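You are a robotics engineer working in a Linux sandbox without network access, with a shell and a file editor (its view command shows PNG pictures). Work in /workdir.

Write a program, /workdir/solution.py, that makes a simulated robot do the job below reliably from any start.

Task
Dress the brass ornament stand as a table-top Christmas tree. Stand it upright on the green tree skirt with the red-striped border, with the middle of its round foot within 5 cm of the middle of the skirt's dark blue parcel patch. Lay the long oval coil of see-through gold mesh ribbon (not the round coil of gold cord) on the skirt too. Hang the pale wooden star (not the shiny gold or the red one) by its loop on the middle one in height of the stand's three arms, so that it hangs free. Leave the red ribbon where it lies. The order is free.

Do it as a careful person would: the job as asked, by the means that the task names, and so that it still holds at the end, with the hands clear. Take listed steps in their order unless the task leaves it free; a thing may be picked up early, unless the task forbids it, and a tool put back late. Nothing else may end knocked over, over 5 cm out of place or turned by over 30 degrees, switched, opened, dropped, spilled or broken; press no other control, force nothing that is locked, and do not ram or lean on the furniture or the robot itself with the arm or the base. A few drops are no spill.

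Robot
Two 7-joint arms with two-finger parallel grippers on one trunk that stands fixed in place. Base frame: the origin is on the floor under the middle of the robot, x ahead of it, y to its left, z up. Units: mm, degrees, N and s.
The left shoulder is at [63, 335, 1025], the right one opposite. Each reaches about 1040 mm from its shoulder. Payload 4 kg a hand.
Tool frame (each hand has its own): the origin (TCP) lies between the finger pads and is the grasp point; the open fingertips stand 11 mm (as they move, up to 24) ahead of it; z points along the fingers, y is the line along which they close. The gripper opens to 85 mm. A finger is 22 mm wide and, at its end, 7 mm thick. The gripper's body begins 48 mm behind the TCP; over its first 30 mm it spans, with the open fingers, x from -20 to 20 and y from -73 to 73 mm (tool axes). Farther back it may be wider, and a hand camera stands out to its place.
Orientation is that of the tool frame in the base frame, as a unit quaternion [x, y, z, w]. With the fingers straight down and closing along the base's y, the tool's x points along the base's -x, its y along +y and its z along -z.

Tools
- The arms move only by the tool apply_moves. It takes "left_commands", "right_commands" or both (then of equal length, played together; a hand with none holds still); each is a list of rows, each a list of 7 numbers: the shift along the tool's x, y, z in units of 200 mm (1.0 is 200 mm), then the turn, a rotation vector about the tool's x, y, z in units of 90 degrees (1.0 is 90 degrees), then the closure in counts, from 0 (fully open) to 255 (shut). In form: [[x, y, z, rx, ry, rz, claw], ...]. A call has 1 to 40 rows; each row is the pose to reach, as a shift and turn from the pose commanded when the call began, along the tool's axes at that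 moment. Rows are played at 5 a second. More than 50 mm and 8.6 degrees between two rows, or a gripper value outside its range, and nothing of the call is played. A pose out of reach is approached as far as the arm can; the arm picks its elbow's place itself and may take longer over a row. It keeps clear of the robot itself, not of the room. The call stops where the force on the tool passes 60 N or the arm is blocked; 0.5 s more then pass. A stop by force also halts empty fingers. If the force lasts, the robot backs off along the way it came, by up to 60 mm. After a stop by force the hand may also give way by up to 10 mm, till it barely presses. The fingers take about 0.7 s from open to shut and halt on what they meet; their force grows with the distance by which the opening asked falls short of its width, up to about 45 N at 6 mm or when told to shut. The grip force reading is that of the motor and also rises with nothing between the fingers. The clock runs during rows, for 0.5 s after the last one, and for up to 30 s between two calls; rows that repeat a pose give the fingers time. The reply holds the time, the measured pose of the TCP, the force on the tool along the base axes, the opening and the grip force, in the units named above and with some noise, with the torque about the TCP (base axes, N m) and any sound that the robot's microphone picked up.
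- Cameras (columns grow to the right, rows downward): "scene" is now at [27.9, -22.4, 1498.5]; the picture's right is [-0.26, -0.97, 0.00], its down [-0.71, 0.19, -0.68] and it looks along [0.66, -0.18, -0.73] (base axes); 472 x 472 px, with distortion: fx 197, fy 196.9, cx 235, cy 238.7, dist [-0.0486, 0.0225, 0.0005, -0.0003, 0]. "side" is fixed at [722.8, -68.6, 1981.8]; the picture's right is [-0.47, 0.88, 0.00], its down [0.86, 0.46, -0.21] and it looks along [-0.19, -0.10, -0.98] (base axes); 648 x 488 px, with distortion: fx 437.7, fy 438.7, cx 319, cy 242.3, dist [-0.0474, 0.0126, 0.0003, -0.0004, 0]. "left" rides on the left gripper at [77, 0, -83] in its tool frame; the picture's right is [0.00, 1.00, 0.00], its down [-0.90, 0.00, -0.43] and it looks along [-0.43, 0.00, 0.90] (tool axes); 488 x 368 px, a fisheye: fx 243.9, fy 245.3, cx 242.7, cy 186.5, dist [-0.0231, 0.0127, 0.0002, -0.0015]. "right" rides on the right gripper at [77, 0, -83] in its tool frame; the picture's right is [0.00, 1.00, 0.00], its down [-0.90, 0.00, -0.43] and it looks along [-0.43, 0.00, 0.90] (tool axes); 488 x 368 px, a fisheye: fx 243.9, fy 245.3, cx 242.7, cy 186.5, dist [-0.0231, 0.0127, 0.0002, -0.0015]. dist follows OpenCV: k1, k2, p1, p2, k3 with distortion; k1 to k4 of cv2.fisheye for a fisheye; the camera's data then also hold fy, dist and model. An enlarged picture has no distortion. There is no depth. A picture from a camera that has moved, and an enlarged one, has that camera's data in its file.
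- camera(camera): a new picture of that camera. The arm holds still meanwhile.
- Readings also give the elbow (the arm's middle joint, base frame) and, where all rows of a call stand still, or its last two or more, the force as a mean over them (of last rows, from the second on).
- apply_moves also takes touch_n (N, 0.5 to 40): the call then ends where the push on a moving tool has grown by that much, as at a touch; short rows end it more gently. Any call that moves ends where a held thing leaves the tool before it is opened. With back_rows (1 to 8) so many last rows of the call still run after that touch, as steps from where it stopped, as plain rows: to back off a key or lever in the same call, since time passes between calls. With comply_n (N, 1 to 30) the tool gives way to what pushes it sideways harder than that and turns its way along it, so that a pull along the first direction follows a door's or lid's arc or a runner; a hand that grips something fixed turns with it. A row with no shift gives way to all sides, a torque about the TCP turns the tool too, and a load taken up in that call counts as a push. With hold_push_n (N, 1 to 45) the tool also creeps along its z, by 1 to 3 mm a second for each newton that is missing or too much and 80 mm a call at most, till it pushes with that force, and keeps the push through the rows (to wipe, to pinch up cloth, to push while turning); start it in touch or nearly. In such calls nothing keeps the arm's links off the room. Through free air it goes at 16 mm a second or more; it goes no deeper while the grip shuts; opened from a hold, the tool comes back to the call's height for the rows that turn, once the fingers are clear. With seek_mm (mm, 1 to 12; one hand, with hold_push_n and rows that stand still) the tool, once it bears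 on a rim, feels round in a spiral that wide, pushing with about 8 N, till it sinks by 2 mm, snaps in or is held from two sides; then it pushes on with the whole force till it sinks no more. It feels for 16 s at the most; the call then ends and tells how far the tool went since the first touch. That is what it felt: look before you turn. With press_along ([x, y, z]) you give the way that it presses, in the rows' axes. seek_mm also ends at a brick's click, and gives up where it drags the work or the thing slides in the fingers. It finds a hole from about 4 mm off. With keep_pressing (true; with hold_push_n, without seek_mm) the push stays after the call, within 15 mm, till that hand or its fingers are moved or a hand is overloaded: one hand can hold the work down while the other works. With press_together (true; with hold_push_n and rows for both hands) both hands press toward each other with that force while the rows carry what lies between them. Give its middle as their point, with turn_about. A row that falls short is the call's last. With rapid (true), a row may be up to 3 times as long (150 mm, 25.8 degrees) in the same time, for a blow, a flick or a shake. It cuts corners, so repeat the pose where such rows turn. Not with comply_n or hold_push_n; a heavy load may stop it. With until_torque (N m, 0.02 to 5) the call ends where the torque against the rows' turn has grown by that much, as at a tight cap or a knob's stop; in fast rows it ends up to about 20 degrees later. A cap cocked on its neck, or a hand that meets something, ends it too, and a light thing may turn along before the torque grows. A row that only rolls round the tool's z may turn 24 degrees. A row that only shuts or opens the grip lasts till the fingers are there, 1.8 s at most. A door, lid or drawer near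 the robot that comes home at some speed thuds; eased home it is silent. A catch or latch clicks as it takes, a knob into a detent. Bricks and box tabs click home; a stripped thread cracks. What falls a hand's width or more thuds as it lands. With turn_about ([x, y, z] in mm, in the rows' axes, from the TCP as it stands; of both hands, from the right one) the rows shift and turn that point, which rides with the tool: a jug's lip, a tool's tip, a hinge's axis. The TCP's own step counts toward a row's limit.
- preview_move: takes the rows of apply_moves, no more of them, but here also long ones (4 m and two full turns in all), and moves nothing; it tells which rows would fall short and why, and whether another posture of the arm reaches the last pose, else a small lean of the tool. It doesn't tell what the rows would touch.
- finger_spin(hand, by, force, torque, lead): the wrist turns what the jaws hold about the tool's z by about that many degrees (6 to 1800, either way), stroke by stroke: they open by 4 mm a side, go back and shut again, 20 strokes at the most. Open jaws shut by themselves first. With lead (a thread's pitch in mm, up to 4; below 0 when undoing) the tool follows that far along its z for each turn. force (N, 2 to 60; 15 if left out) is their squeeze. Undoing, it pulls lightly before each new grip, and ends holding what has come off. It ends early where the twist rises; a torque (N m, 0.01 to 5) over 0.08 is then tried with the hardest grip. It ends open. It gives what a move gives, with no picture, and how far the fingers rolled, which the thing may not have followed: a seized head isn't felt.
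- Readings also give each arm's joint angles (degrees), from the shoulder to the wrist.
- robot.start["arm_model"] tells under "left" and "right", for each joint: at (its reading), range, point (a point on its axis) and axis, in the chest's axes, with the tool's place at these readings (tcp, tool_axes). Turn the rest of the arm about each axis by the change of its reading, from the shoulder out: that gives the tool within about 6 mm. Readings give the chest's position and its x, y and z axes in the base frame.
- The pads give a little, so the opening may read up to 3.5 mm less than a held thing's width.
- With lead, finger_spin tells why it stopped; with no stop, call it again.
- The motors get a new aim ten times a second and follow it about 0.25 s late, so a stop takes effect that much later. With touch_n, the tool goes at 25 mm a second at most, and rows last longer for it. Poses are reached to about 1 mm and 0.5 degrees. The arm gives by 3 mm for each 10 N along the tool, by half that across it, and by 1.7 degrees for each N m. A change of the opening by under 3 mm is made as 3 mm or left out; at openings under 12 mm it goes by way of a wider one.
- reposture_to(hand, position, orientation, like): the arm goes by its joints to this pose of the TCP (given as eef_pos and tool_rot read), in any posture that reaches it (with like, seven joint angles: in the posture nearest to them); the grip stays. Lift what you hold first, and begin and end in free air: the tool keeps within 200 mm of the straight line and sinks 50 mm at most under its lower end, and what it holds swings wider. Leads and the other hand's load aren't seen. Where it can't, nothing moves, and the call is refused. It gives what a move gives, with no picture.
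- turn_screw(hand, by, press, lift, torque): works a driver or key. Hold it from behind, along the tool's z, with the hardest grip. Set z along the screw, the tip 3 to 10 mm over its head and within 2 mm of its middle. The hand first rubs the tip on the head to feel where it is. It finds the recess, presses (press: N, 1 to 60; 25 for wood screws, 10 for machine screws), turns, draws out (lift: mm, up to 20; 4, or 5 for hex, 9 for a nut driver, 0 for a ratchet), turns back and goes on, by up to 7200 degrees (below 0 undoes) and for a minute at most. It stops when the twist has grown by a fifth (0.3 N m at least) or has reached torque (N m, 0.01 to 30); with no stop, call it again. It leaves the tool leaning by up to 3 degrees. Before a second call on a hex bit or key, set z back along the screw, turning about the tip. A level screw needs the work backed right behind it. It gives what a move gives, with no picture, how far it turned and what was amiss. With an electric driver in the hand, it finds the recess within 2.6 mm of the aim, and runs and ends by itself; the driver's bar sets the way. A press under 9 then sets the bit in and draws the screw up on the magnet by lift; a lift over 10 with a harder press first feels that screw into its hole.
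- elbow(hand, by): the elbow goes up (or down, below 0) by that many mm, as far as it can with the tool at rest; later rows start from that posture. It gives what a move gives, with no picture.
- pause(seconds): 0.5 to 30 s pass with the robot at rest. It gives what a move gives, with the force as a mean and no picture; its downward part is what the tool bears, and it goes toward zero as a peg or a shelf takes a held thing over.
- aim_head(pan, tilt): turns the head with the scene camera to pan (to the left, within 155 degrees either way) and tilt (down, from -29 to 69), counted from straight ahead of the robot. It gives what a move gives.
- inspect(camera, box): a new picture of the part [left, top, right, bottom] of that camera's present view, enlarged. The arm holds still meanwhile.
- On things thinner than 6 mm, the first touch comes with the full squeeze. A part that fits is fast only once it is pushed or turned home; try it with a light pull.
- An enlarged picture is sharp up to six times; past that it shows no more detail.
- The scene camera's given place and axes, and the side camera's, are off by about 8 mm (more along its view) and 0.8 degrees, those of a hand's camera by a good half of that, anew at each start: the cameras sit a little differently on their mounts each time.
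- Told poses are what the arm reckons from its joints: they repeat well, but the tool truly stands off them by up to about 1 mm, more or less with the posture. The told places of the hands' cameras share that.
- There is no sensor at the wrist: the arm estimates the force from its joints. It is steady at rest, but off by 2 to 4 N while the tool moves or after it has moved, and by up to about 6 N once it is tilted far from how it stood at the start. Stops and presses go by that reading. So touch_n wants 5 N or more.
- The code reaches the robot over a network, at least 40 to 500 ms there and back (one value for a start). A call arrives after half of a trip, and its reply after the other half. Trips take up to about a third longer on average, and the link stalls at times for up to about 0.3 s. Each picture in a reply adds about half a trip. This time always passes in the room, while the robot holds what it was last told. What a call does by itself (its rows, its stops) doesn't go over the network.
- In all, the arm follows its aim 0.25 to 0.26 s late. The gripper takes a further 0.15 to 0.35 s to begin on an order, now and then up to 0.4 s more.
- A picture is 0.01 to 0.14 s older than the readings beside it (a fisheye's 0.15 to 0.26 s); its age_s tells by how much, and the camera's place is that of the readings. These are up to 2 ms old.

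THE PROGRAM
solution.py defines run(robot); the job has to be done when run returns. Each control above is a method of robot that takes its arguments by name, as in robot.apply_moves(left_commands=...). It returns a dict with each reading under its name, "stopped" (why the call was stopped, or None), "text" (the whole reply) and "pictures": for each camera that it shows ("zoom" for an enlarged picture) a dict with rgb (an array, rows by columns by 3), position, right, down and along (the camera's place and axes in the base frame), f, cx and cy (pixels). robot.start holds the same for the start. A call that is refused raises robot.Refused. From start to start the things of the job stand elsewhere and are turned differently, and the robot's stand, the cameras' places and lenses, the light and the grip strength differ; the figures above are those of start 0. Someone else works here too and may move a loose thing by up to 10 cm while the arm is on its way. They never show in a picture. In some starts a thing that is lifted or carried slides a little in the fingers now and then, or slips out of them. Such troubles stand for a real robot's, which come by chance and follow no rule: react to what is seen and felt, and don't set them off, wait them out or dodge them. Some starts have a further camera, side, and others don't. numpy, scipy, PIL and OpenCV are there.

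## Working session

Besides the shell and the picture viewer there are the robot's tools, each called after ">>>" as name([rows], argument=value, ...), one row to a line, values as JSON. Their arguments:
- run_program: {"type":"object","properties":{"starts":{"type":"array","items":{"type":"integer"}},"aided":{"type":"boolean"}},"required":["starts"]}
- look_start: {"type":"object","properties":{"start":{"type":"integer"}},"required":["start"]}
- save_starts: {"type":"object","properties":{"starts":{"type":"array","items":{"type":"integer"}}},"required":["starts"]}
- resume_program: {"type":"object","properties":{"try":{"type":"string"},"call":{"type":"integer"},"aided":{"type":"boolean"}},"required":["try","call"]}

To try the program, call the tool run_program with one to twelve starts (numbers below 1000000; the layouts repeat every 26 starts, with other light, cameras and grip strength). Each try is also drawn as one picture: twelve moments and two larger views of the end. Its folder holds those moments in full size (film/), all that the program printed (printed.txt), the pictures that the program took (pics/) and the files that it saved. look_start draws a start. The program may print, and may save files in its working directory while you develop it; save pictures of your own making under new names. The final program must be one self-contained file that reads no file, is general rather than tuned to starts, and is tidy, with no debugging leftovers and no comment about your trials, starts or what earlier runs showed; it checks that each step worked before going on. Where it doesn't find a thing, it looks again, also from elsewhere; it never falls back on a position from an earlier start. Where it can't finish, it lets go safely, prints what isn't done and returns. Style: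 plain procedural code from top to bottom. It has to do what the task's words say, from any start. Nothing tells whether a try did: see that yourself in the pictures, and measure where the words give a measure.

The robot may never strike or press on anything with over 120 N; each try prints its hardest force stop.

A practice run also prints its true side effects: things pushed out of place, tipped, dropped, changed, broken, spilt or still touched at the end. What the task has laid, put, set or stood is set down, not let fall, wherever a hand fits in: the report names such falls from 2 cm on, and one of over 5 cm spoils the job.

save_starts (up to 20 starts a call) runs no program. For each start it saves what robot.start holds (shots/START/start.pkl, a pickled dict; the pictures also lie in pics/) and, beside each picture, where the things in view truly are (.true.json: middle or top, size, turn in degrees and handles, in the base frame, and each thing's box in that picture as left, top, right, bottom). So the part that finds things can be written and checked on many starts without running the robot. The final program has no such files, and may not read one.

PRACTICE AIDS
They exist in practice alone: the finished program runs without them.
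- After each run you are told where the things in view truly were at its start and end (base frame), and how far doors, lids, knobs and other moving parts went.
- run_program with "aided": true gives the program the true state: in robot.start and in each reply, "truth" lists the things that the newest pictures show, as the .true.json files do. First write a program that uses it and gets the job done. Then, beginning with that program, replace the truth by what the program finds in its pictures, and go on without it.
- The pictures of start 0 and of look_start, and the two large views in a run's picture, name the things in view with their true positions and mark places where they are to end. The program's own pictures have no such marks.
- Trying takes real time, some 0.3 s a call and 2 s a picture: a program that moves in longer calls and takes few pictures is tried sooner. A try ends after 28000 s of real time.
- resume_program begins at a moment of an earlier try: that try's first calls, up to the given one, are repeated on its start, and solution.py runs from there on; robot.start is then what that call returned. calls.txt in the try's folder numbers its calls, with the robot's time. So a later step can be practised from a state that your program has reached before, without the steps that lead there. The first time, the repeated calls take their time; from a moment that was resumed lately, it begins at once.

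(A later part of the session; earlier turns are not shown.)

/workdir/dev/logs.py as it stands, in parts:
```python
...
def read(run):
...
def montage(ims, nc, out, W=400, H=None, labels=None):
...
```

```bash
cd /workdir && cat sol/p3_job.py
```

```text
# ---------------------------------------------------------------- looking round

def snap(robot, camera, around=None, radius=0.0):
    """A picture, and with it an enlarged one of the ball around a point if that gains detail."""
    pictures = [keep(robot.camera(camera=camera))["pictures"][camera]]
    if around is not None:
        whole = pictures[0]
        height, width = whole["rgb"].shape[:2]
        half = whole["f"] * np.arctan2(radius, np.linalg.norm(around - whole["position"]))
        middle = project(whole, around)
        box = np.clip(np.r_[middle - half, middle + half], 0, [width - 1, height - 1] * 2).astype(int)
        if half < 150 and min(box[2:] - box[:2]) > 1.2 * half:
            pictures.append(keep(robot.inspect(camera=camera, box=box.tolist()))["pictures"]["zoom"])
    for picture in pictures:
        picture["hand"] = tool_pose(camera) + (now[camera + "_opening"],) if camera != "scene" else None
    return pictures


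def viewpoints(target, bearings, dips, distance):
    """Tool poses from which the hand's camera sees a point from a distance, clear of the fingers."""
    bearings, dips = (a.ravel().astype(float) for a in np.meshgrid(bearings, dips))
    rots = aim(bearings, dips)
    return target - distance * aim(bearings, dips + 14)[:, :, 2] - rots @ CAMERA_AT, rots


def park(robot, hand):
    side = np.sign(shoulder(hand)[1])
    return go_to(robot, hand, shoulder(hand) + [250, 250 * side, 180], aim(25.0 * side, 70.0))


def survey_from(robot, hand, across):
    """A picture of the table from high up, so far to the left of the hand's shoulder."""
    places, rots = shoulder(hand) + [[330, across, 215]] * np.ones((3, 1)), aim(np.zeros(3), np.array([50.0, 55, 60]))
    go_to(robot, hand, places, rots)
    return snap(robot, hand)


def survey(robot):
    """Raise the hands and find the table's height, the skirt and, where they show, the other things."""
    world["table"] = shoulder("left")[2] + 130
    for hand in ("right", "left"):
        shift_by(robot, hand, max(shoulder(hand)[2] + 200 - tool_pose(hand)[0][2], 1) * UP)
    pictures = []
    for spread in (0, 70, -70):
        for hand, across in (("right", -80), ("left", 30), ("left", -170), ("right", 120)):
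            pictures += survey_from(robot, hand, across + spread)
        height = find_table(pictures)
        if height is not None:
            hidden, world["table"] = world["table"], height
            if find_skirt(pictures):
                world.update(stand=find_stand(pictures), coil=find_coil(pictures), star=find_star(pictures))
                return True
            world["table"] = hidden
    return False


def glance(robot, hand, name, enlarge=True):
    """Look for a thing near its last place from where the hand is; gives how far off that place it is."""
    finder, middle, radius = {"stand": (find_stand, 170, 270), "coil": (find_coil, 30, 260), "star": (find_star, 0, 130)}[name]
    last = world[name]
    found = finder(snap(robot, hand, last[:3] + middle * UP if enlarge else None, radius), last)
    if found is None:
        return np.inf
    world[name] = found
    return np.linalg.norm(found[:2] - last[:2]) + abs(wrap(found[3] - last[3]))


def locate(robot, hand, name):
    """Look at a thing from near by; if it is not there, look from other sides and then over the whole table."""
    finder, middle, distance, dips = {"stand": (find_stand, 170, 480, (30, 40, 50)), "coil": (find_coil, 30, 380, (50, 60)),
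                                      "star": (find_star, 0, 260, (60, 75, 90))}[name]
    for across in (0, 150, -150):
        if world[name] is not None:
            target, tried = world[name][:3] + middle * UP, []
            for _ in range(3):
                bearings = bearing_of(target - shoulder(hand)) + np.arange(-90, 91, 15)
                bearings = [b for b in bearings if all(abs(wrap(b - t)) > 35 for t in tried)]
                go_to(robot, hand, *viewpoints(target, bearings, dips, distance))
                tried.append(bearing_of(-tool_pose(hand)[1][:, 1]) - 90)
                off = glance(robot, hand, name)
                if off < 40 or off < np.inf and glance(robot, hand, name) < 40:
                    return True
        found = finder(survey_from(robot, hand, across))
        world[name] = world[name] if found is None else found
    return False


# ---------------------------------------------------------------- the ribbon

def coil_gap(places):
    """The room between the coil and the stand's foot, were the foot at these places."""
    if world["coil"] is None:
        return np.full(np.shape(places)[:-1], 999.0)
    return coil_distance(world["coil"], places) - FOOT_RADIUS


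def coil_margin(coil):
    """How far the coil stays inside the skirt's outline."""
    return min(cv2.pointPolygonTest(world["skirt"], end[:2].tolist(), True) for end in coil_axis(coil)) - COIL_OUTER


def ribbon_is_laid():
    return coil_margin(world["coil"]) > -20 and coil_gap(world["patch"]) > -15


def pinch_point(coil):
    """A point on the coil's left wall that takes in all its turns."""
    return coil[:3] + 50 * heading(coil[3]) + 43 * heading(coil[3] + 90) + 38 * UP


def ribbon_route(coil, bed):
    """The tool's places and bearings. The lifted coil droops, so it is drawn upright as it comes down."""
    take, leave, left = pinch_point(coil), pinch_point(bed), heading(bed[3] + 90)
    return [(take + 90 * UP, coil[3]), (take, coil[3]), (take + 140 * UP, coil[3]),
            (leave + 135 * UP - 60 * left, bed[3]), (leave + 80 * UP - 50 * left, bed[3]), (leave, bed[3]),
            (leave + 120 * UP, bed[3])]


def plan_ribbon():
    """Choose a bed for the coil on the skirt, beside the patch, with the tool's dip and the arm's posture."""
    coil, plans = world["coil"], []
    for bearing in np.arange(-70.0, -14, 5):
        beside = world["patch"] + (FOOT_RADIUS + COIL_OUTER + 16) * heading(bearing - 90)
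        beds = [np.r_[beside + t * heading(bearing), bearing] for t in range(-150, 200, 10)]
        bed = max(beds, key=coil_margin)
        for dip in (50.0, 60.0):
            route = ribbon_route(coil, bed)
            q, _ = postures("left", route[0][0], aim(coil[3], dip))
            if len(q):
                ease = rehearse("left", q, route, dip, stand_margin=0)
                merit = np.minimum(ease, 25) - 0.03 * np.abs(q - joints("left")).sum(1) - 0.05 * np.abs(q[:, 2])
                plans.append((merit.max() + 0.7 * min(coil_margin(bed), 22) + 0.1 * dip, ease[merit.argmax()], bed, dip, q[merit.argmax()]))
    plans = [plan for plan in plans if plan[1] > 2]
    return max(plans, key=lambda plan: plan[0])[2:] if plans else None


def carry_ribbon(robot):
    """Pinch the coil's wall and lay the coil on its bed; the hand ends open and above the table."""
    plan = plan_ribbon()
    if plan is None or not travel(robot, "left", plan[2]):
        return False
    bed, dip, _ = plan
    if glance(robot, "left", "coil", enlarge=False) > 30:
        return False
    above, take, lift, over, low, leave, away = [(p, aim(b, dip)) for p, b in ribbon_route(world["coil"], bed)]
    held = glide(robot, "left", [above, take], speed=60) and set_grip(robot, "left", SHUT) > 1
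    held = held and glide(robot, "left", [lift], speed=60) and now["left_opening"] > 1
    snap(robot, "left")
    held = held and glide(robot, "left", [over], speed=110) and now["left_opening"] > 1
    snap(robot, "left")
    held = held and glide(robot, "left", [low, leave], speed=55)
    place, rot = tool_pose("left")
    if not held and now["left_opening"] > 1:
        move(robot, "left", np.r_[place[:2], leave[0][2]], speed=40, touch=8)
    bearing = bearing_of(-rot[:, 1]) - 90
    world["coil"] = np.r_[place - pinch_point(np.r_[0, 0, 0, bearing]), bearing]
    world["coil"][2] = bed[2]
    set_grip(robot, "left", 80)
    move(robot, "left", np.r_[place[:2], away[0][2]], speed=80)
    set_grip(robot, "left", OPEN)
    return held


def lay_ribbon(robot):
    for attempt in range(TRIES + 1):
        if not locate(robot, "left", "coil"):
            return False
        if ribbon_is_laid() or attempt == TRIES:
            return ribbon_is_laid()
        carry_ribbon(robot)


# ---------------------------------------------------------------- the stand

POLE_GRIP, POLE_DIP = 85.0, 22.0
HANG_DIP, HANG_REACH, HANG_START = 5.0, 70.0, 150.0


def hang_pose(stand, reach, loop=HELD_LOOP):
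    """The tool pose that puts the held loop round the middle arm's line, so far from the pole."""
    rot = aim(stand[..., 3] + 180, HANG_DIP, -HELD_TURN)
    centre = stand[..., :3] + (STAND_ARMS[1][1] + ARM_TIP[1] / 2) * UP + reach * heading(stand[..., 3])
    return centre - rot @ loop, rot


def hang_postures(stands):
    """Postures from which the star can be hung on these stands: which stand, and with what ease."""
    q, index = postures("right", *hang_pose(stands, HANG_START))
    route = [(hang_pose(stands[index], r)[0], stands[index, 3] + 180) for r in (HANG_START, HANG_REACH, HANG_START + 30)]
    return q, index, rehearse("right", q, route, HANG_DIP, -HELD_TURN)


def stand_spot():
    """Where the foot is to go: the patch's middle, or a little off it where the coil is in the way."""
    spots = world["patch"] + np.vstack([r * heading(np.arange(0.0, 360, 15)) for r in range(0, 31, 3)])
    return spots[np.argmax(np.minimum(coil_gap(spots), 22) - 0.5 * np.linalg.norm(spots - world["patch"], axis=1))]


def stand_is_placed():
    return np.linalg.norm(world["stand"][:2] - world["patch"][:2]) < 38


def arm_is_in_reach():
    return hang_postures(world["stand"][None])[2].max(initial=0) > 12


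def stand_route(foot, spot, takes, leaves):
    """The tool's places and bearings, for rows of bearings. The foot stays low except over the coil."""
    line = foot + np.linspace(0, 1, 21)[:, None] * (spot - foot)
    gaps = coil_gap(line)
    height = SKIRT_THICK + COIL_HEIGHT + 25 if gaps[1:-1].min() < min(10, gaps[0], gaps[-1]) - 2 else 30
    share = np.clip(np.argmax(gaps < 25) - 1, 0, 20) / 20
    grip, raised = POLE_GRIP * UP + 0 * heading(takes), np.r_[0, 0, world["table"] + height]
    return [(foot + grip - 150 * aim(takes, 10.0)[..., 2], takes), (foot + grip, takes), (foot + grip + 25 * UP, takes),
            ((foot + share * (spot - foot)) * [1, 1, 0] + raised + grip, takes + share * (leaves - takes)),
            (spot * [1, 1, 0] + raised + grip, leaves), (spot + grip + 20 * UP, leaves), (spot + grip, leaves),
            (spot + grip - 150 * aim(leaves, 10.0)[..., 2], leaves)]


def plan_stand(spot):
    """Choose the bearings along which the hand takes and leaves the stand, and the arm's first posture."""
    stand, turns = world["stand"], np.arange(0.0, 360, 10)
    _, index, ease = hang_postures(np.c_[np.tile(spot, (36, 1)), turns])
    hang_ease = np.array([min(ease[index == k].max(initial=0), 35) for k in range(36)])
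    sure = (hang_ease + np.minimum(np.roll(hang_ease, 1), np.roll(hang_ease, -1))) / 2
    worth = sure + 20 * (hang_ease > 14) - 0.1 * np.abs(wrap(turns - turns[np.argmax(sure)]))
    takes = bearing_of(stand[:3] - shoulder("right")) + np.arange(-70.0, 71, 10)
    takes = takes[np.abs(wrap(takes + 180 - stand[3] - STAND_ARMS[0][0])) > 55]
    q, index = postures("right", stand_route(stand[:3], spot, takes, takes)[0][0], aim(takes, POLE_DIP), each=10)
    leaves = bearing_of(spot - shoulder("right")) + np.arange(-60.0, 61, 10)
    free = clearance("right", q, 0) > 8
    q, takes, leaves = np.repeat(q[free], 13, axis=0), np.repeat(takes[index[free]], 13), np.tile(leaves, free.sum())
    if not len(q):
        return None
    ease = rehearse("right", q, stand_route(stand[:3], spot, takes, leaves), POLE_DIP)
    merit = (np.minimum(ease, 22) + np.interp(stand[3] + leaves - takes, turns, worth, period=360)
             - 0.02 * np.abs(leaves - takes) - 0.02 * np.abs(q - joints("right")).sum(1) - 100 * (ease < 6))
    best = np.argmax(merit)
    return (takes[best], leaves[best], q[best]) if ease[best] >= 6 else None


def holds_pole():
    return 6 < now["right_opening"] < 20


def carry_stand(robot):
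    """Take the stand by its pole and stand it on the patch; the hand ends open and drawn back."""
    spot = stand_spot()
    plan = plan_stand(spot)
    if plan is None or not travel(robot, "right", plan[2]):
        return False
    take, leave, _ = plan
    rot = aim(take, POLE_DIP)
    ready = glance(robot, "right", "stand", enlarge=False) < 30
    ready = ready and move(robot, "right", world["stand"][:3] + POLE_GRIP * UP - 70 * aim(take, 10.0)[:, 2], rot, speed=80)
    ready = ready and glance(robot, "right", "stand", enlarge=False) < 15
    foot = world["stand"][:3]
    _, grip, lift, rise, over, low, down, _ = [(p, aim(b, POLE_DIP)) for p, b in stand_route(foot, spot, take, leave)]
    held = ready and move(robot, "right", *grip, speed=35, touch=8) and set_grip(robot, "right", SHUT) and holds_pole()
    if held:
        held = glide(robot, "right", [lift], speed=40) and holds_pole()
        snap(robot, "right")
        held = held and glide(robot, "right", [rise, over], speed=120) and holds_pole()
        snap(robot, "right")
        held = held and glide(robot, "right", [low], speed=60) and holds_pole()
        snap(robot, "right")
        if holds_pole():
            move(robot, "right", np.r_[tool_pose("right")[0][:2], down[0][2] - 25], speed=15, touch=7)
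        place, rot = tool_pose("right")
        world["stand"] = np.r_[place[:2], spot[2], world["stand"][3] + bearing_of(rot[:, 2]) - take]
    set_grip(robot, "right", OPEN)
    back = aim(bearing_of(tool_pose("right")[1][:, 2]), 10.0)[:, 2]
    shift_by(robot, "right", -max(150 - np.linalg.norm((world["stand"][:3] - tool_pose("right")[0])[:2]), 1) * back, speed=90)
    return held


def place_stand(robot):
    for attempt in range(TRIES + 1):
        if not locate(robot, "right", "stand"):
            return False
        if stand_is_placed() and arm_is_in_reach() or attempt == TRIES:
            return stand_is_placed()
        carry_stand(robot)


# ---------------------------------------------------------------- the star

def holds_star():
    return 60 < now["right_opening"] < 82


def pick_star(robot):
    """Take the lying star from above between a point and the opposite side, with its loop under the camera."""
    def pose(height):
        rot = aim(world["star"][3] + HELD_TURN, 90.0)
        return world["star"][:3] - rot @ (HELD_STAR * [1, 1, 0]) + height * UP, rot

    if not (locate(robot, "right", "star") and go_to(robot, "right", *pose(130))):
        return False
    for height, allowed in ((55, 40), (35, 12)):
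        if glance(robot, "right", "star") > allowed or not move(robot, "right", *pose(height), speed=80):
            shift_by(robot, "right", (pose(130)[0][2] - tool_pose("right")[0][2] + 1) * UP)
            return False
    move(robot, "right", *pose(-5), speed=12, touch=6)
    shift_by(robot, "right", 4.5 * UP, speed=30)
    set_grip(robot, "right", SHUT)
    if holds_star() and move(robot, "right", *pose(110), speed=70) and holds_star():
        return True
    set_grip(robot, "right", OPEN)
    move(robot, "right", *pose(130))
    return False


def thread_star(robot):
    """Bring the held star's loop over the middle arm's tip and along the arm, lower it and let go."""
    q, _, ease = hang_postures(world["stand"][None])
    if not travel(robot, "right", q, np.where(ease > 5, comfort("right", q) + 0.5 * np.minimum(ease, 20), -np.inf), True):
        return False
    for reach in (135, 120):
        pictures = snap(robot, "right", tool_pose("right")[0] + tool_pose("right")[1] @ (HELD_LOOP + [-15, -5, 0]), 60)
        loop = find_held_loop(pictures) if holds_star() else None
        if loop is None or not move(robot, "right", *hang_pose(world["stand"], reach, loop), speed=40):
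            return False
    snap(robot, "right")
    if not move(robot, "right", *hang_pose(world["stand"], HANG_REACH, loop), speed=30, touch=6):
        return False
    snap(robot, "right")
    shift_by(robot, "right", -(LOOP_RADIUS - ARM_RADIUS + ARM_TIP[1] / 2 - 3) * UP, speed=20)
    snap(robot, "right")
    set_grip(robot, "right", OPEN)
    return shift_by(robot, "right", (HANG_START + 30 - HANG_REACH) * heading(world["stand"][3]), speed=60)


def hang_star(robot):
    for _ in range(TRIES):
        if pick_star(robot) and thread_star(robot):
            for k in range(3):
                snap(robot, "right")
                robot.pause(seconds=1.3)
            return True
        set_grip(robot, "right", OPEN)
    return False


# ---------------------------------------------------------------- the job

def run(robot):
    keep(robot.start)
    learn_arms(robot.start)
    now["left grip"] = now["right grip"] = OPEN
    if not survey(robot):
        print("Nothing is done: the skirt was not found.")
        return
    park(robot, "right")
    print("ribbon", lay_ribbon(robot))
    park(robot, "left")
    print("stand", place_stand(robot))
    print("star", hang_star(robot))
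    locate(robot, "right", "stand")
    park(robot, "right")
```

```bash
cd /workdir && cat dev/hooks.py dev/see.py dev/logs.py dev/v4.py dev/both.sh dev/stub_see.py
```

```text
# ======================= development hooks =======================
import traceback as _tb, pickle as _pickle, time as _time
np.set_printoptions(precision=1, suppress=True, linewidth=200)
_LOG = []
_OUT = open('trace.txt', 'w'); _print = print
def print(*a, **k):
    _print(*a, file=_OUT, flush=True)
    if not str(a[0]).startswith('  '): _print(*a)

_TRUE = {}
class _Spy:
    def __init__(self, robot):
        self._r = robot; self.Refused = robot.Refused; self.start = robot.start; self.n = 0
        self._truth(robot.start)
    def _truth(self, r):
        for t in r.get('truth', []) or []:
            old = _TRUE.get(t['name'])
            if old and 'centre' in t and t['name'] in ('brass ornament stand', 'wooden star ornament', 'gold wired mesh ribbon', 'tree skirt') and np.linalg.norm(np.array(old['centre']) - t['centre']) > 3:
                print('      ## TRUE', self.n, t['name'], old['centre'], '->', t['centre'], t.get('yaw'), t.get('tilt'))
            _TRUE[t['name']] = t
    def __getattr__(self, name):
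        f = getattr(self._r, name)
        def call(**kw):
            try:
                r = f(**kw)
            except self._r.Refused as e:
                print('   REFUSED', name, e); raise
            self.n += 1
            self._truth(r)
            hand = kw.get('hand') or ('left' if 'left_commands' in kw else 'right' if 'right_commands' in kw else None)
            if hand and name != 'preview_move':
                extra = [l for l in r['text'].split('\n') if l.split(':')[0] not in r and 'allow a turn' not in l]
                print('   #%d t%.0f %s %s p%s q%s F%s o%.1f/%.0f %s %s' % (self.n, r['t'], name[:6], hand[0], np.round(r[hand + '_eef_pos']).astype(int).tolist(), np.round(r[hand + '_joint angles']).astype(int).tolist(), r[hand + '_contact_force'], r[hand + '_opening'], r[hand + '_grip_force'], r['stopped'] or '', ' | '.join(extra)[:200]))
            if r.get('pictures'):
                pic = dict(list(r['pictures'].values())[0])
                pic['rgb'] = cv2.imencode('.png', pic['rgb'])[1]
                _LOG.append(dict(n=self.n, tag=[f.name for f in _tb.extract_stack()[3:-1] if f.name not in ('run','_run_code','_run_module_code','run_path','<module>')], kw=kw, pic=pic, truth={k: v for k, v in _TRUE.items()}, seen=[t['name'] for t in r.get('truth', []) or []],
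                                 now={k: v for k, v in now.items() if k.startswith(('left_', 'right_'))}, world={k: (np.copy(v) if v is not None else None) for k, v in world.items()}))
            return r
        return call
_run = run
def run(robot):
    t0 = _time.process_time()
    try:
        _run(_Spy(robot))
    finally:
        _pickle.dump(_LOG, open('log.pkl', 'wb'))
        print('cpu %.0f s' % (_time.process_time() - t0))
import sys; sys.path.insert(0,'/workdir/dev')
exec(open('/workdir/sol/p1_move.py').read()); exec(open('/workdir/sol/p2_see.py').read())
from logs import *
import glob, pickle, time
np.set_printoptions(precision=1, suppress=True, linewidth=220)
_src=open('/workdir/dev/core.py').read()
exec(_src[_src.index('def true_stand'):])
_st=pickle.load(open('/workdir/shots/0/start.pkl','rb'))
def begin():
    now.clear(); world.clear(); learn_arms(_st)
def dev(e):
    now.update(e['now']); p=dict(e['pic']); return develop(p,e['cam'])
def err(a,b):
    if a is None: return None
    d=np.array(a)-b; d[3]=wrap(d[3]); return d
def f2(s): return ' '.join('%.2f'%v for v in np.ravel(s))
import pickle, glob, cv2, numpy as np
from scipy.spatial.transform import Rotation
def read(run):
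    L = pickle.load(open(run + '/log.pkl', 'rb'))
    for e in L:
        p = e['pic']
        p['rgb'] = cv2.imdecode(p['rgb'], cv2.IMREAD_COLOR)
        cam = e['kw'].get('camera')
        e['cam'] = cam; e['zoom'] = 'box' in e['kw']
        if cam in ('left', 'right'):
            n = e['now']
            p['hand'] = (np.array(n[cam + '_eef_pos'], float), Rotation.from_quat(n[cam + '_tool_rot']).as_matrix(), n[cam + '_opening'])
        else: p['hand'] = None
    return L
from PIL import Image
def montage(ims, nc, out, W=400, H=None, labels=None):
    H = H or W * 3 // 4
    nr = (len(ims) + nc - 1) // nc
    M = np.zeros((nr * H, nc * W, 3), np.uint8)
    for k, im in enumerate(ims):
        if im.ndim == 2: im = np.stack([im] * 3, -1)
        im = np.ascontiguousarray(np.clip(im, 0, 255).astype(np.uint8))
        s = min(W / im.shape[1], H / im.shape[0])
        im = cv2.resize(im, (int(im.shape[1] * s), int(im.shape[0] * s)), interpolation=cv2.INTER_AREA if s < 1 else cv2.INTER_LINEAR)
        if labels: cv2.putText(im, str(labels[k]), (5, 15), 0, 0.5, (0, 255, 255), 1)
        M[k // nc * H:k // nc * H + im.shape[0], k % nc * W:k % nc * W + im.shape[1]] = im
    Image.fromarray(M).save('view/' + out + '.png')
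exec(open('/workdir/dev/see.py').read())
what=sys.argv[1]; rng=np.random.default_rng(0)
f,tr,tag={'coil':(find_coil,true_coil,'lay_ribbon'),'stand':(find_stand,true_stand,'place_stand'),'star':(find_star,true_star,'pick_star')}[what]
for r in sys.argv[2:]:
    L=read(r); begin()
    P=[dev(e) for e in L[:4]]
    find_skirt(P); T=L[3]['truth']
    t0=time.time(); p,s=f(P); print(r,'table %.1f'%(world['table']-760),'top',world['top'].min(0),world['top'].max(0),'\n    survey',err(p,tr(T)),f2(s[:6]),'t %.1f'%(time.time()-t0))
    for i,e in enumerate(L):
        if e['zoom'] or 'glance' not in e['tag'] or not (tag in e['tag'] or what=='stand' and e['tag'][0]=='locate'): continue
        P=[dev(e)]
        if i+1<len(L) and L[i+1]['zoom'] and what!='coil': P.append(dev(L[i+1]))
        t=tr(e['truth']); near=t+np.r_[rng.uniform(-70,70,2),0,0]
        t0=time.time(); p,s=f(P,near) or (None,[0]); print('   %3d'%i,e['tag'][-3][:6],len(P),err(p,t),f2(s[:6]),'t %.1f'%(time.time()-t0))
export OMP_NUM_THREADS=1
python3 "$@" runs/011_* runs/012_start2* runs/012_start3[23] > /tmp/a.txt 2>&1 & python3 "$@" runs/012_start3[4-9] runs/012_start4* > /tmp/b.txt 2>&1; wait; cat /tmp/a.txt /tmp/b.txt

def project(c, P):
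    P = np.asarray(P, float) - c['position']
    x, y, z = P @ c['right'], P @ c['down'], P @ c['along']
    k = c.get('dist')
    if c.get('model') == 'fisheye':
        r = np.hypot(x, y) + 1e-12; t = np.arctan2(r, z); t2 = t * t
        s = t * (1 + t2 * (k[0] + t2 * (k[1] + t2 * (k[2] + t2 * k[3])))) / r
        u, v = x * s, y * s
    else:
        u, v = x / z, y / z
    return np.stack([c['cx'] + c['f'] * u, c['cy'] + c.get('fy', c['f']) * v], -1)
def find_table(pictures): return 760.
def find_skirt(pictures):
    c = np.array(_TRUE['tree skirt']['centre'], float)
    apex = c + [249, 245, 0]
    pts = np.vstack([apex + 560 * heading(np.arange(180., 271, 5)), apex + 80 * heading(np.array([270., 180]))])
    world['skirt'] = pts[:, :2].astype(np.float32); world['patch'] = np.r_[c[:2] + [-34, 84], 770]
    return True
def find_stand(pictures, near=None):
    st = _TRUE['brass ornament stand']
    return np.array([*(np.array(st['centre']) + 17.5 * heading(st['yaw']))[:2], st['foot_top_z'][0], st['yaw'] + 115])
def find_star(pictures, near=None):
    t = _TRUE['wooden star ornament']; b = wrap(t['yaw'] + 90)
    return np.r_[np.array(t['centre']) * [1, 1, 0] + 760 * UP - 23 * heading(b), b]
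def find_coil(pictures, near=None):
    t = _TRUE['gold wired mesh ribbon']; c = np.array(t['corners'])[:, :2]
    d = c - c.mean(0); v = np.linalg.svd(d)[2][0]; v = v * np.sign(v[0])
    return np.r_[t['centre'][:2], 760, bearing_of(v)]
def find_held_loop(pictures):
    t = _TRUE['wooden star ornament']; p, R = tool_pose('right')
    print('      held star centre in tool', R.T @ (t['centre'] - p), t['yaw'], t['tilt'])
    return HELD_LOOP
```

```bash
cd /workdir && ls runs/013_start48 runs/013_start48/pics | head -80 && cat runs/013_start48/trace.txt | tail -60
```

```text
runs/013_start48:
calls.txt
film
film.png
log.pkl
pics
printed.txt
solution.py
trace.txt

runs/013_start48/pics:
000_left.json
000_left.png
000_right.json
000_right.png
000_scene.json
000_scene.png
000_side.json
000_side.png
008_right.json
008_right.png
013_left.json
013_left.png
017_left.json
017_left.png
021_right.json
021_right.png
027_left.json
027_left.png
028_zoom.json
028_zoom.png
032_left.json
032_left.png
037_left.json
037_left.png
040_left.json
040_left.png
048_left.json
048_left.png
049_zoom.json
049_zoom.png
056_right.json
056_right.png
057_zoom.json
057_zoom.png
065_right.json
065_right.png
067_right.json
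067_right.png
072_right.json
072_right.png
075_right.json
075_right.png
077_right.json
077_right.png
085_right.json
085_right.png
086_zoom.json
086_zoom.png
088_right.json
088_right.png
089_zoom.json
089_zoom.png
094_right.json
094_right.png
095_zoom.json
095_zoom.png
097_right.json
097_right.png
108_right.json
108_right.png
109_zoom.json
109_zoom.png
111_right.json
111_right.png
112_zoom.json
112_zoom.png
115_right.json
115_right.png
117_right.json
   #41 t94 repost r p[280, -391, 1248] q[-12, -33, 20, 102, -17, 81, 44] F[-1.5, -0.9, -0.2] o85.1/0  
   #44 t98 repost r p[472, -296, 1389] q[5, -24, 16, 101, -44, 44, 38] F[-0.6, 1.4, 1.2] o85.1/0  
   #45 t100 repost r p[576, -253, 1458] q[21, -14, 13, 101, -71, 5, 32] F[0.4, 1.0, 1.2] o85.1/0  
   #46 t103 repost r p[614, -236, 1358] q[32, -5, 5, 101, -99, -32, 27] F[-0.5, 1.4, 1.7] o85.1/0  
   #47 t106 repost r p[501, -206, 1170] q[50, 4, 4, 100, -126, -70, 21] F[-0.5, 0.5, 1.7] o85.1/0  
   #48 t109 repost r p[438, -196, 871] q[46, 56, -14, 97, -124, -93, 16] F[0.6, -0.3, 2.8] o85.1/0  
   #50 t111 apply_ r p[464, -270, 857] q[40, 56, -11, 105, -118, -85, 14] F[-0.8, -0.2, 3.2] o85.1/0  
   #52 t115 apply_ r p[489, -335, 845] q[33, 56, -7, 110, -110, -78, 12] F[-1.1, 0.9, 2.8] o85.1/0  
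   #53 t117 apply_ r p[488, -336, 845] q[33, 56, -7, 110, -110, -78, 12] F[-1.0, 0.7, 2.9] o11.5/24  
      ## TRUE 54 brass ornament stand [471.0, -336.0, 952.0] -> [472.0, -335.0, 977.0] 3.0 0
   #54 t119 apply_ r p[488, -335, 870] q[33, 52, -8, 111, -111, -80, 15] F[-0.3, -0.2, -7.6] o11.5/24  
      ## TRUE 56 brass ornament stand [472.0, -335.0, 977.0] -> [704.0, 88.0, 1050.0] 128.0 0
   #56 t126 apply_ r p[695, 101, 943] q[0, 56, -39, 93, 35, -20, 7] F[-1.0, 1.0, -8.0] o11.5/24  
      ## TRUE 58 brass ornament stand [704.0, 88.0, 1050.0] -> [703.0, 87.0, 976.0] 129.0 0
   #58 t129 apply_ r p[694, 101, 876] q[2, 62, -36, 93, 36, -26, 10] F[-1.5, 1.7, -8.5] o11.5/24  
      ## TRUE 60 brass ornament stand [703.0, 87.0, 976.0] -> [704.0, 88.0, 963.0] 129.0 0
   #60 t132 apply_ r p[694, 101, 862] q[2, 64, -36, 92, 35, -27, 12] F[-2.7, 3.5, -5.1] o11.5/24 stopped in row 12 (right hand): the force on the tool changed by as much as was asked; the commanded pose now lies on the row's line, as far along as the tool got 
   #61 t134 apply_ r p[694, 101, 862] q[2, 64, -36, 92, 35, -27, 12] F[-1.4, 1.7, 1.1] o85.1/0  
   #62 t137 apply_ r p[609, -20, 888] q[-14, 56, -37, 116, 40, -37, 15] F[-0.6, 1.6, 0.6] o85.1/0  
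   #63 t140 repost r p[560, -122, 946] q[-18, 29, -35, 129, 27, -23, 14] F[0.0, 2.4, -0.5] o85.1/0  
   #64 t144 repost r p[473, -52, 1216] q[27, -7, -5, 102, -4, 35, 4] F[0.5, 2.3, 0.5] o85.1/0  
stand True
   #67 t147 repost r p[419, -140, 929] q[27, 21, -1, 104, 0, 55, 16] F[-0.3, 0.0, 1.2] o85.1/0  
   #70 t151 repost r p[390, -133, 934] q[30, 18, -1, 107, 0, 55, -23] F[-2.0, -0.5, 1.4] o85.1/0  
   #71 t154 repost r p[362, -128, 938] q[31, 16, -2, 110, 0, 55, -63] F[-0.2, -0.8, 1.5] o85.1/0  
   #72 t156 repost r p[426, -131, 890] q[31, 25, 4, 106, -2, 49, -98] F[-1.4, -0.8, 2.0] o85.1/0  
   #75 t159 apply_ r p[426, -131, 814] q[31, 33, 3, 111, -3, 36, -97] F[0.6, 0.4, 2.0] o85.1/0  
   #77 t160 apply_ r p[426, -132, 795] q[30, 35, 3, 111, -4, 33, -97] F[0.6, -0.2, 1.5] o85.1/0  
   #78 t164 apply_ r p[427, -131, 771] q[30, 38, 3, 112, -4, 30, -96] F[-0.9, -0.3, 3.5] o85.1/1 stopped in row 17 (right hand): the force on the tool changed by as much as was asked; the commanded pose now lies on the row's line, as far along as the tool got 
   #79 t165 apply_ r p[427, -131, 775] q[30, 38, 3, 112, -4, 30, -96] F[-1.4, -0.4, 1.7] o85.1/0  
   #80 t167 apply_ r p[427, -131, 776] q[31, 38, 3, 112, -4, 30, -97] F[-1.3, -0.5, 1.8] o75.8/24  
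      ## TRUE 81 wooden star ornament [431.0, -153.0, 764.0] -> [429.0, -154.0, 858.0] -180.0 90
   #81 t169 apply_ r p[426, -132, 869] q[32, 27, 5, 108, -3, 46, -98] F[1.4, 1.4, 0.3] o75.8/23  
      ## TRUE 82 wooden star ornament [429.0, -154.0, 858.0] -> [620.0, -224.0, 942.0] -108.0 58
   #82 t174 repost r p[596, -219, 938] q[20, 21, 8, 118, 33, 3, -53] F[-1.6, -0.1, 0.4] o75.8/24  
      ## TRUE 83 wooden star ornament [620.0, -224.0, 942.0] -> [585.0, -153.0, 1041.0] -45.0 34
   #83 t178 repost r p[576, -174, 1030] q[9, 15, 11, 129, 63, -38, -2] F[0.0, 1.7, 0.4] o75.8/24  
      ## TRUE 84 wooden star ornament [585.0, -153.0, 1041.0] -> [624.0, -39.0, 994.0] -26.0 5
   #84 t181 repost r p[623, -50, 975] q[8, 50, 10, 111, 64, -83, -4] F[-0.5, 1.9, 0.7] o75.8/24  
      held star centre in tool [20.1  2.1  8.5] -26.0 5
      ## TRUE 87 wooden star ornament [624.0, -39.0, 994.0] -> [631.0, -25.0, 995.0] -26.0 5
   #87 t182 apply_ r p[630, -35, 975] q[9, 50, 10, 109, 63, -82, -4] F[-0.6, 0.1, 0.5] o75.8/23  
      held star centre in tool [19.8  2.1  7.7] -26.0 5
      ## TRUE 90 wooden star ornament [631.0, -25.0, 994.0] -> [637.0, -12.0, 995.0] -26.0 5
   #90 t184 apply_ r p[636, -23, 976] q[10, 50, 9, 108, 62, -80, -5] F[-0.8, 1.5, 0.3] o75.8/23  
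      ## TRUE 92 wooden star ornament [637.0, -12.0, 995.0] -> [659.0, 33.0, 994.0] -26.0 5
   #92 t187 apply_ r p[658, 23, 975] q[14, 52, 7, 102, 58, -75, -7] F[-1.9, 1.5, 0.5] o75.8/23  
      ## TRUE 94 wooden star ornament [659.0, 33.0, 994.0] -> [659.0, 33.0, 979.0] -26.0 5
   #94 t189 apply_ r p[659, 23, 959] q[14, 54, 8, 102, 57, -76, -5] F[-2.3, 1.5, 3.9] o75.8/24  
      ## TRUE 96 wooden star ornament [659.0, 33.0, 979.0] -> [661.0, 37.0, 978.0] -28.0 0
   #96 t191 apply_ r p[658, 23, 958] q[14, 54, 8, 102, 57, -76, -5] F[-1.3, 2.5, 0.4] o85.1/0  
   #97 t194 apply_ r p[610, -76, 959] q[4, 52, 11, 113, 67, -87, 0] F[1.1, 2.8, 1.4] o85.1/0  
star True
   #104 t204 repost r p[581, -104, 1080] q[-5, 33, 5, 105, 91, -78, -38] F[0.6, 4.6, 1.0] o85.1/0  
   #105 t206 repost r p[559, -181, 1166] q[-12, 14, 2, 97, 115, -70, -77] F[-0.2, 3.5, 0.0] o85.1/0  
   #108 t210 repost r p[702, -435, 1325] q[-20, 9, 4, 95, 83, -33, -50] F[0.2, 2.1, 0.6] o85.1/0  
   #109 t213 repost r p[581, -712, 1365] q[-36, 4, -2, 92, 52, 5, -22] F[1.2, 0.6, 1.8] o85.1/0  
   #110 t216 repost r p[391, -756, 1264] q[-42, -2, 2, 90, 21, 43, 3] F[-0.1, -2.0, 1.9] o85.1/0  
   #111 t218 repost r p[312, -585, 1205] q[-50, -7, 3, 87, -9, 82, 28] F[0.0, 0.5, 0.8] o85.1/0  
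cpu 18 s
```

View /workdir/start0/pics/000_side.png

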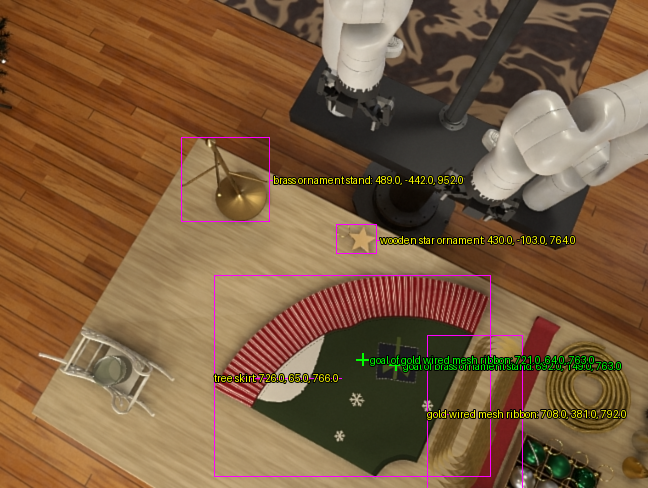

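```bash
cd /workdir && cat > dev/w1.py <<'EOF'
exec(open('/workdir/dev/see.py').read())
L=read(sys.argv[1])
ims=[];lab=[]
for i,e in enumerate(L):
    if 'hang_star' in e['tag'] and 'pick_star' not in e['tag'] or e['tag'][0]=='locate':
        ims.append(e['pic']['rgb']); lab.append('%d %s'%(i,e['tag'][-2]))
montage(ims,4,'a',400,300,lab)
EOF
python3 dev/w1.py runs/013_start48; cat dev/core.py | sed -n '/def true_stand/,$p'
```

```text
def true_stand(T):
    st = T['brass ornament stand']
    return np.array([*(np.array(st['centre']) + 17.5 * heading(st['yaw']))[:2], st['foot_top_z'][0], wrap(st['yaw'] + 115)])
def true_star(T):
    t = T['wooden star ornament']; b = wrap(t['yaw'] + 90)
    return np.r_[np.array(t['centre']) * [1, 1, 0] + t['foot_top_z'][0] * UP - 23 * heading(b), b]
def true_coil(T):
    t = T['gold wired mesh ribbon']; c = np.array(t['corners'])[:, :2]
    d = c - c.mean(0); v = np.linalg.svd(d)[2][0]; v = v * np.sign(v[0])
    return np.r_[t['centre'][:2], 760, bearing_of(v)]
def draw(p, pts, s=3, box=None, col=(0, 255, 0), im=None):
    uv = project(p, np.reshape(pts, (-1, 3)))
    if box is None:
        lo = np.maximum(uv.min(0) - 20, 0).astype(int); hi = np.minimum(uv.max(0) + 20, p['rgb'].shape[1::-1]).astype(int)
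    else: lo, hi = np.array(box[:2]), np.array(box[2:])
    if im is None:
        if (hi - lo).min() < 4: return np.zeros((9, 9, 3), np.uint8)
        im = cv2.resize(p['rgb'][lo[1]:hi[1], lo[0]:hi[0]], None, fx=s, fy=s, interpolation=cv2.INTER_CUBIC)
    for q in (uv - lo + 0.5) * s - 0.5:
        if np.abs(q).max() < 1e4: cv2.circle(im, tuple(np.round(q).astype(int)), 1, col, -1)
    return im
```

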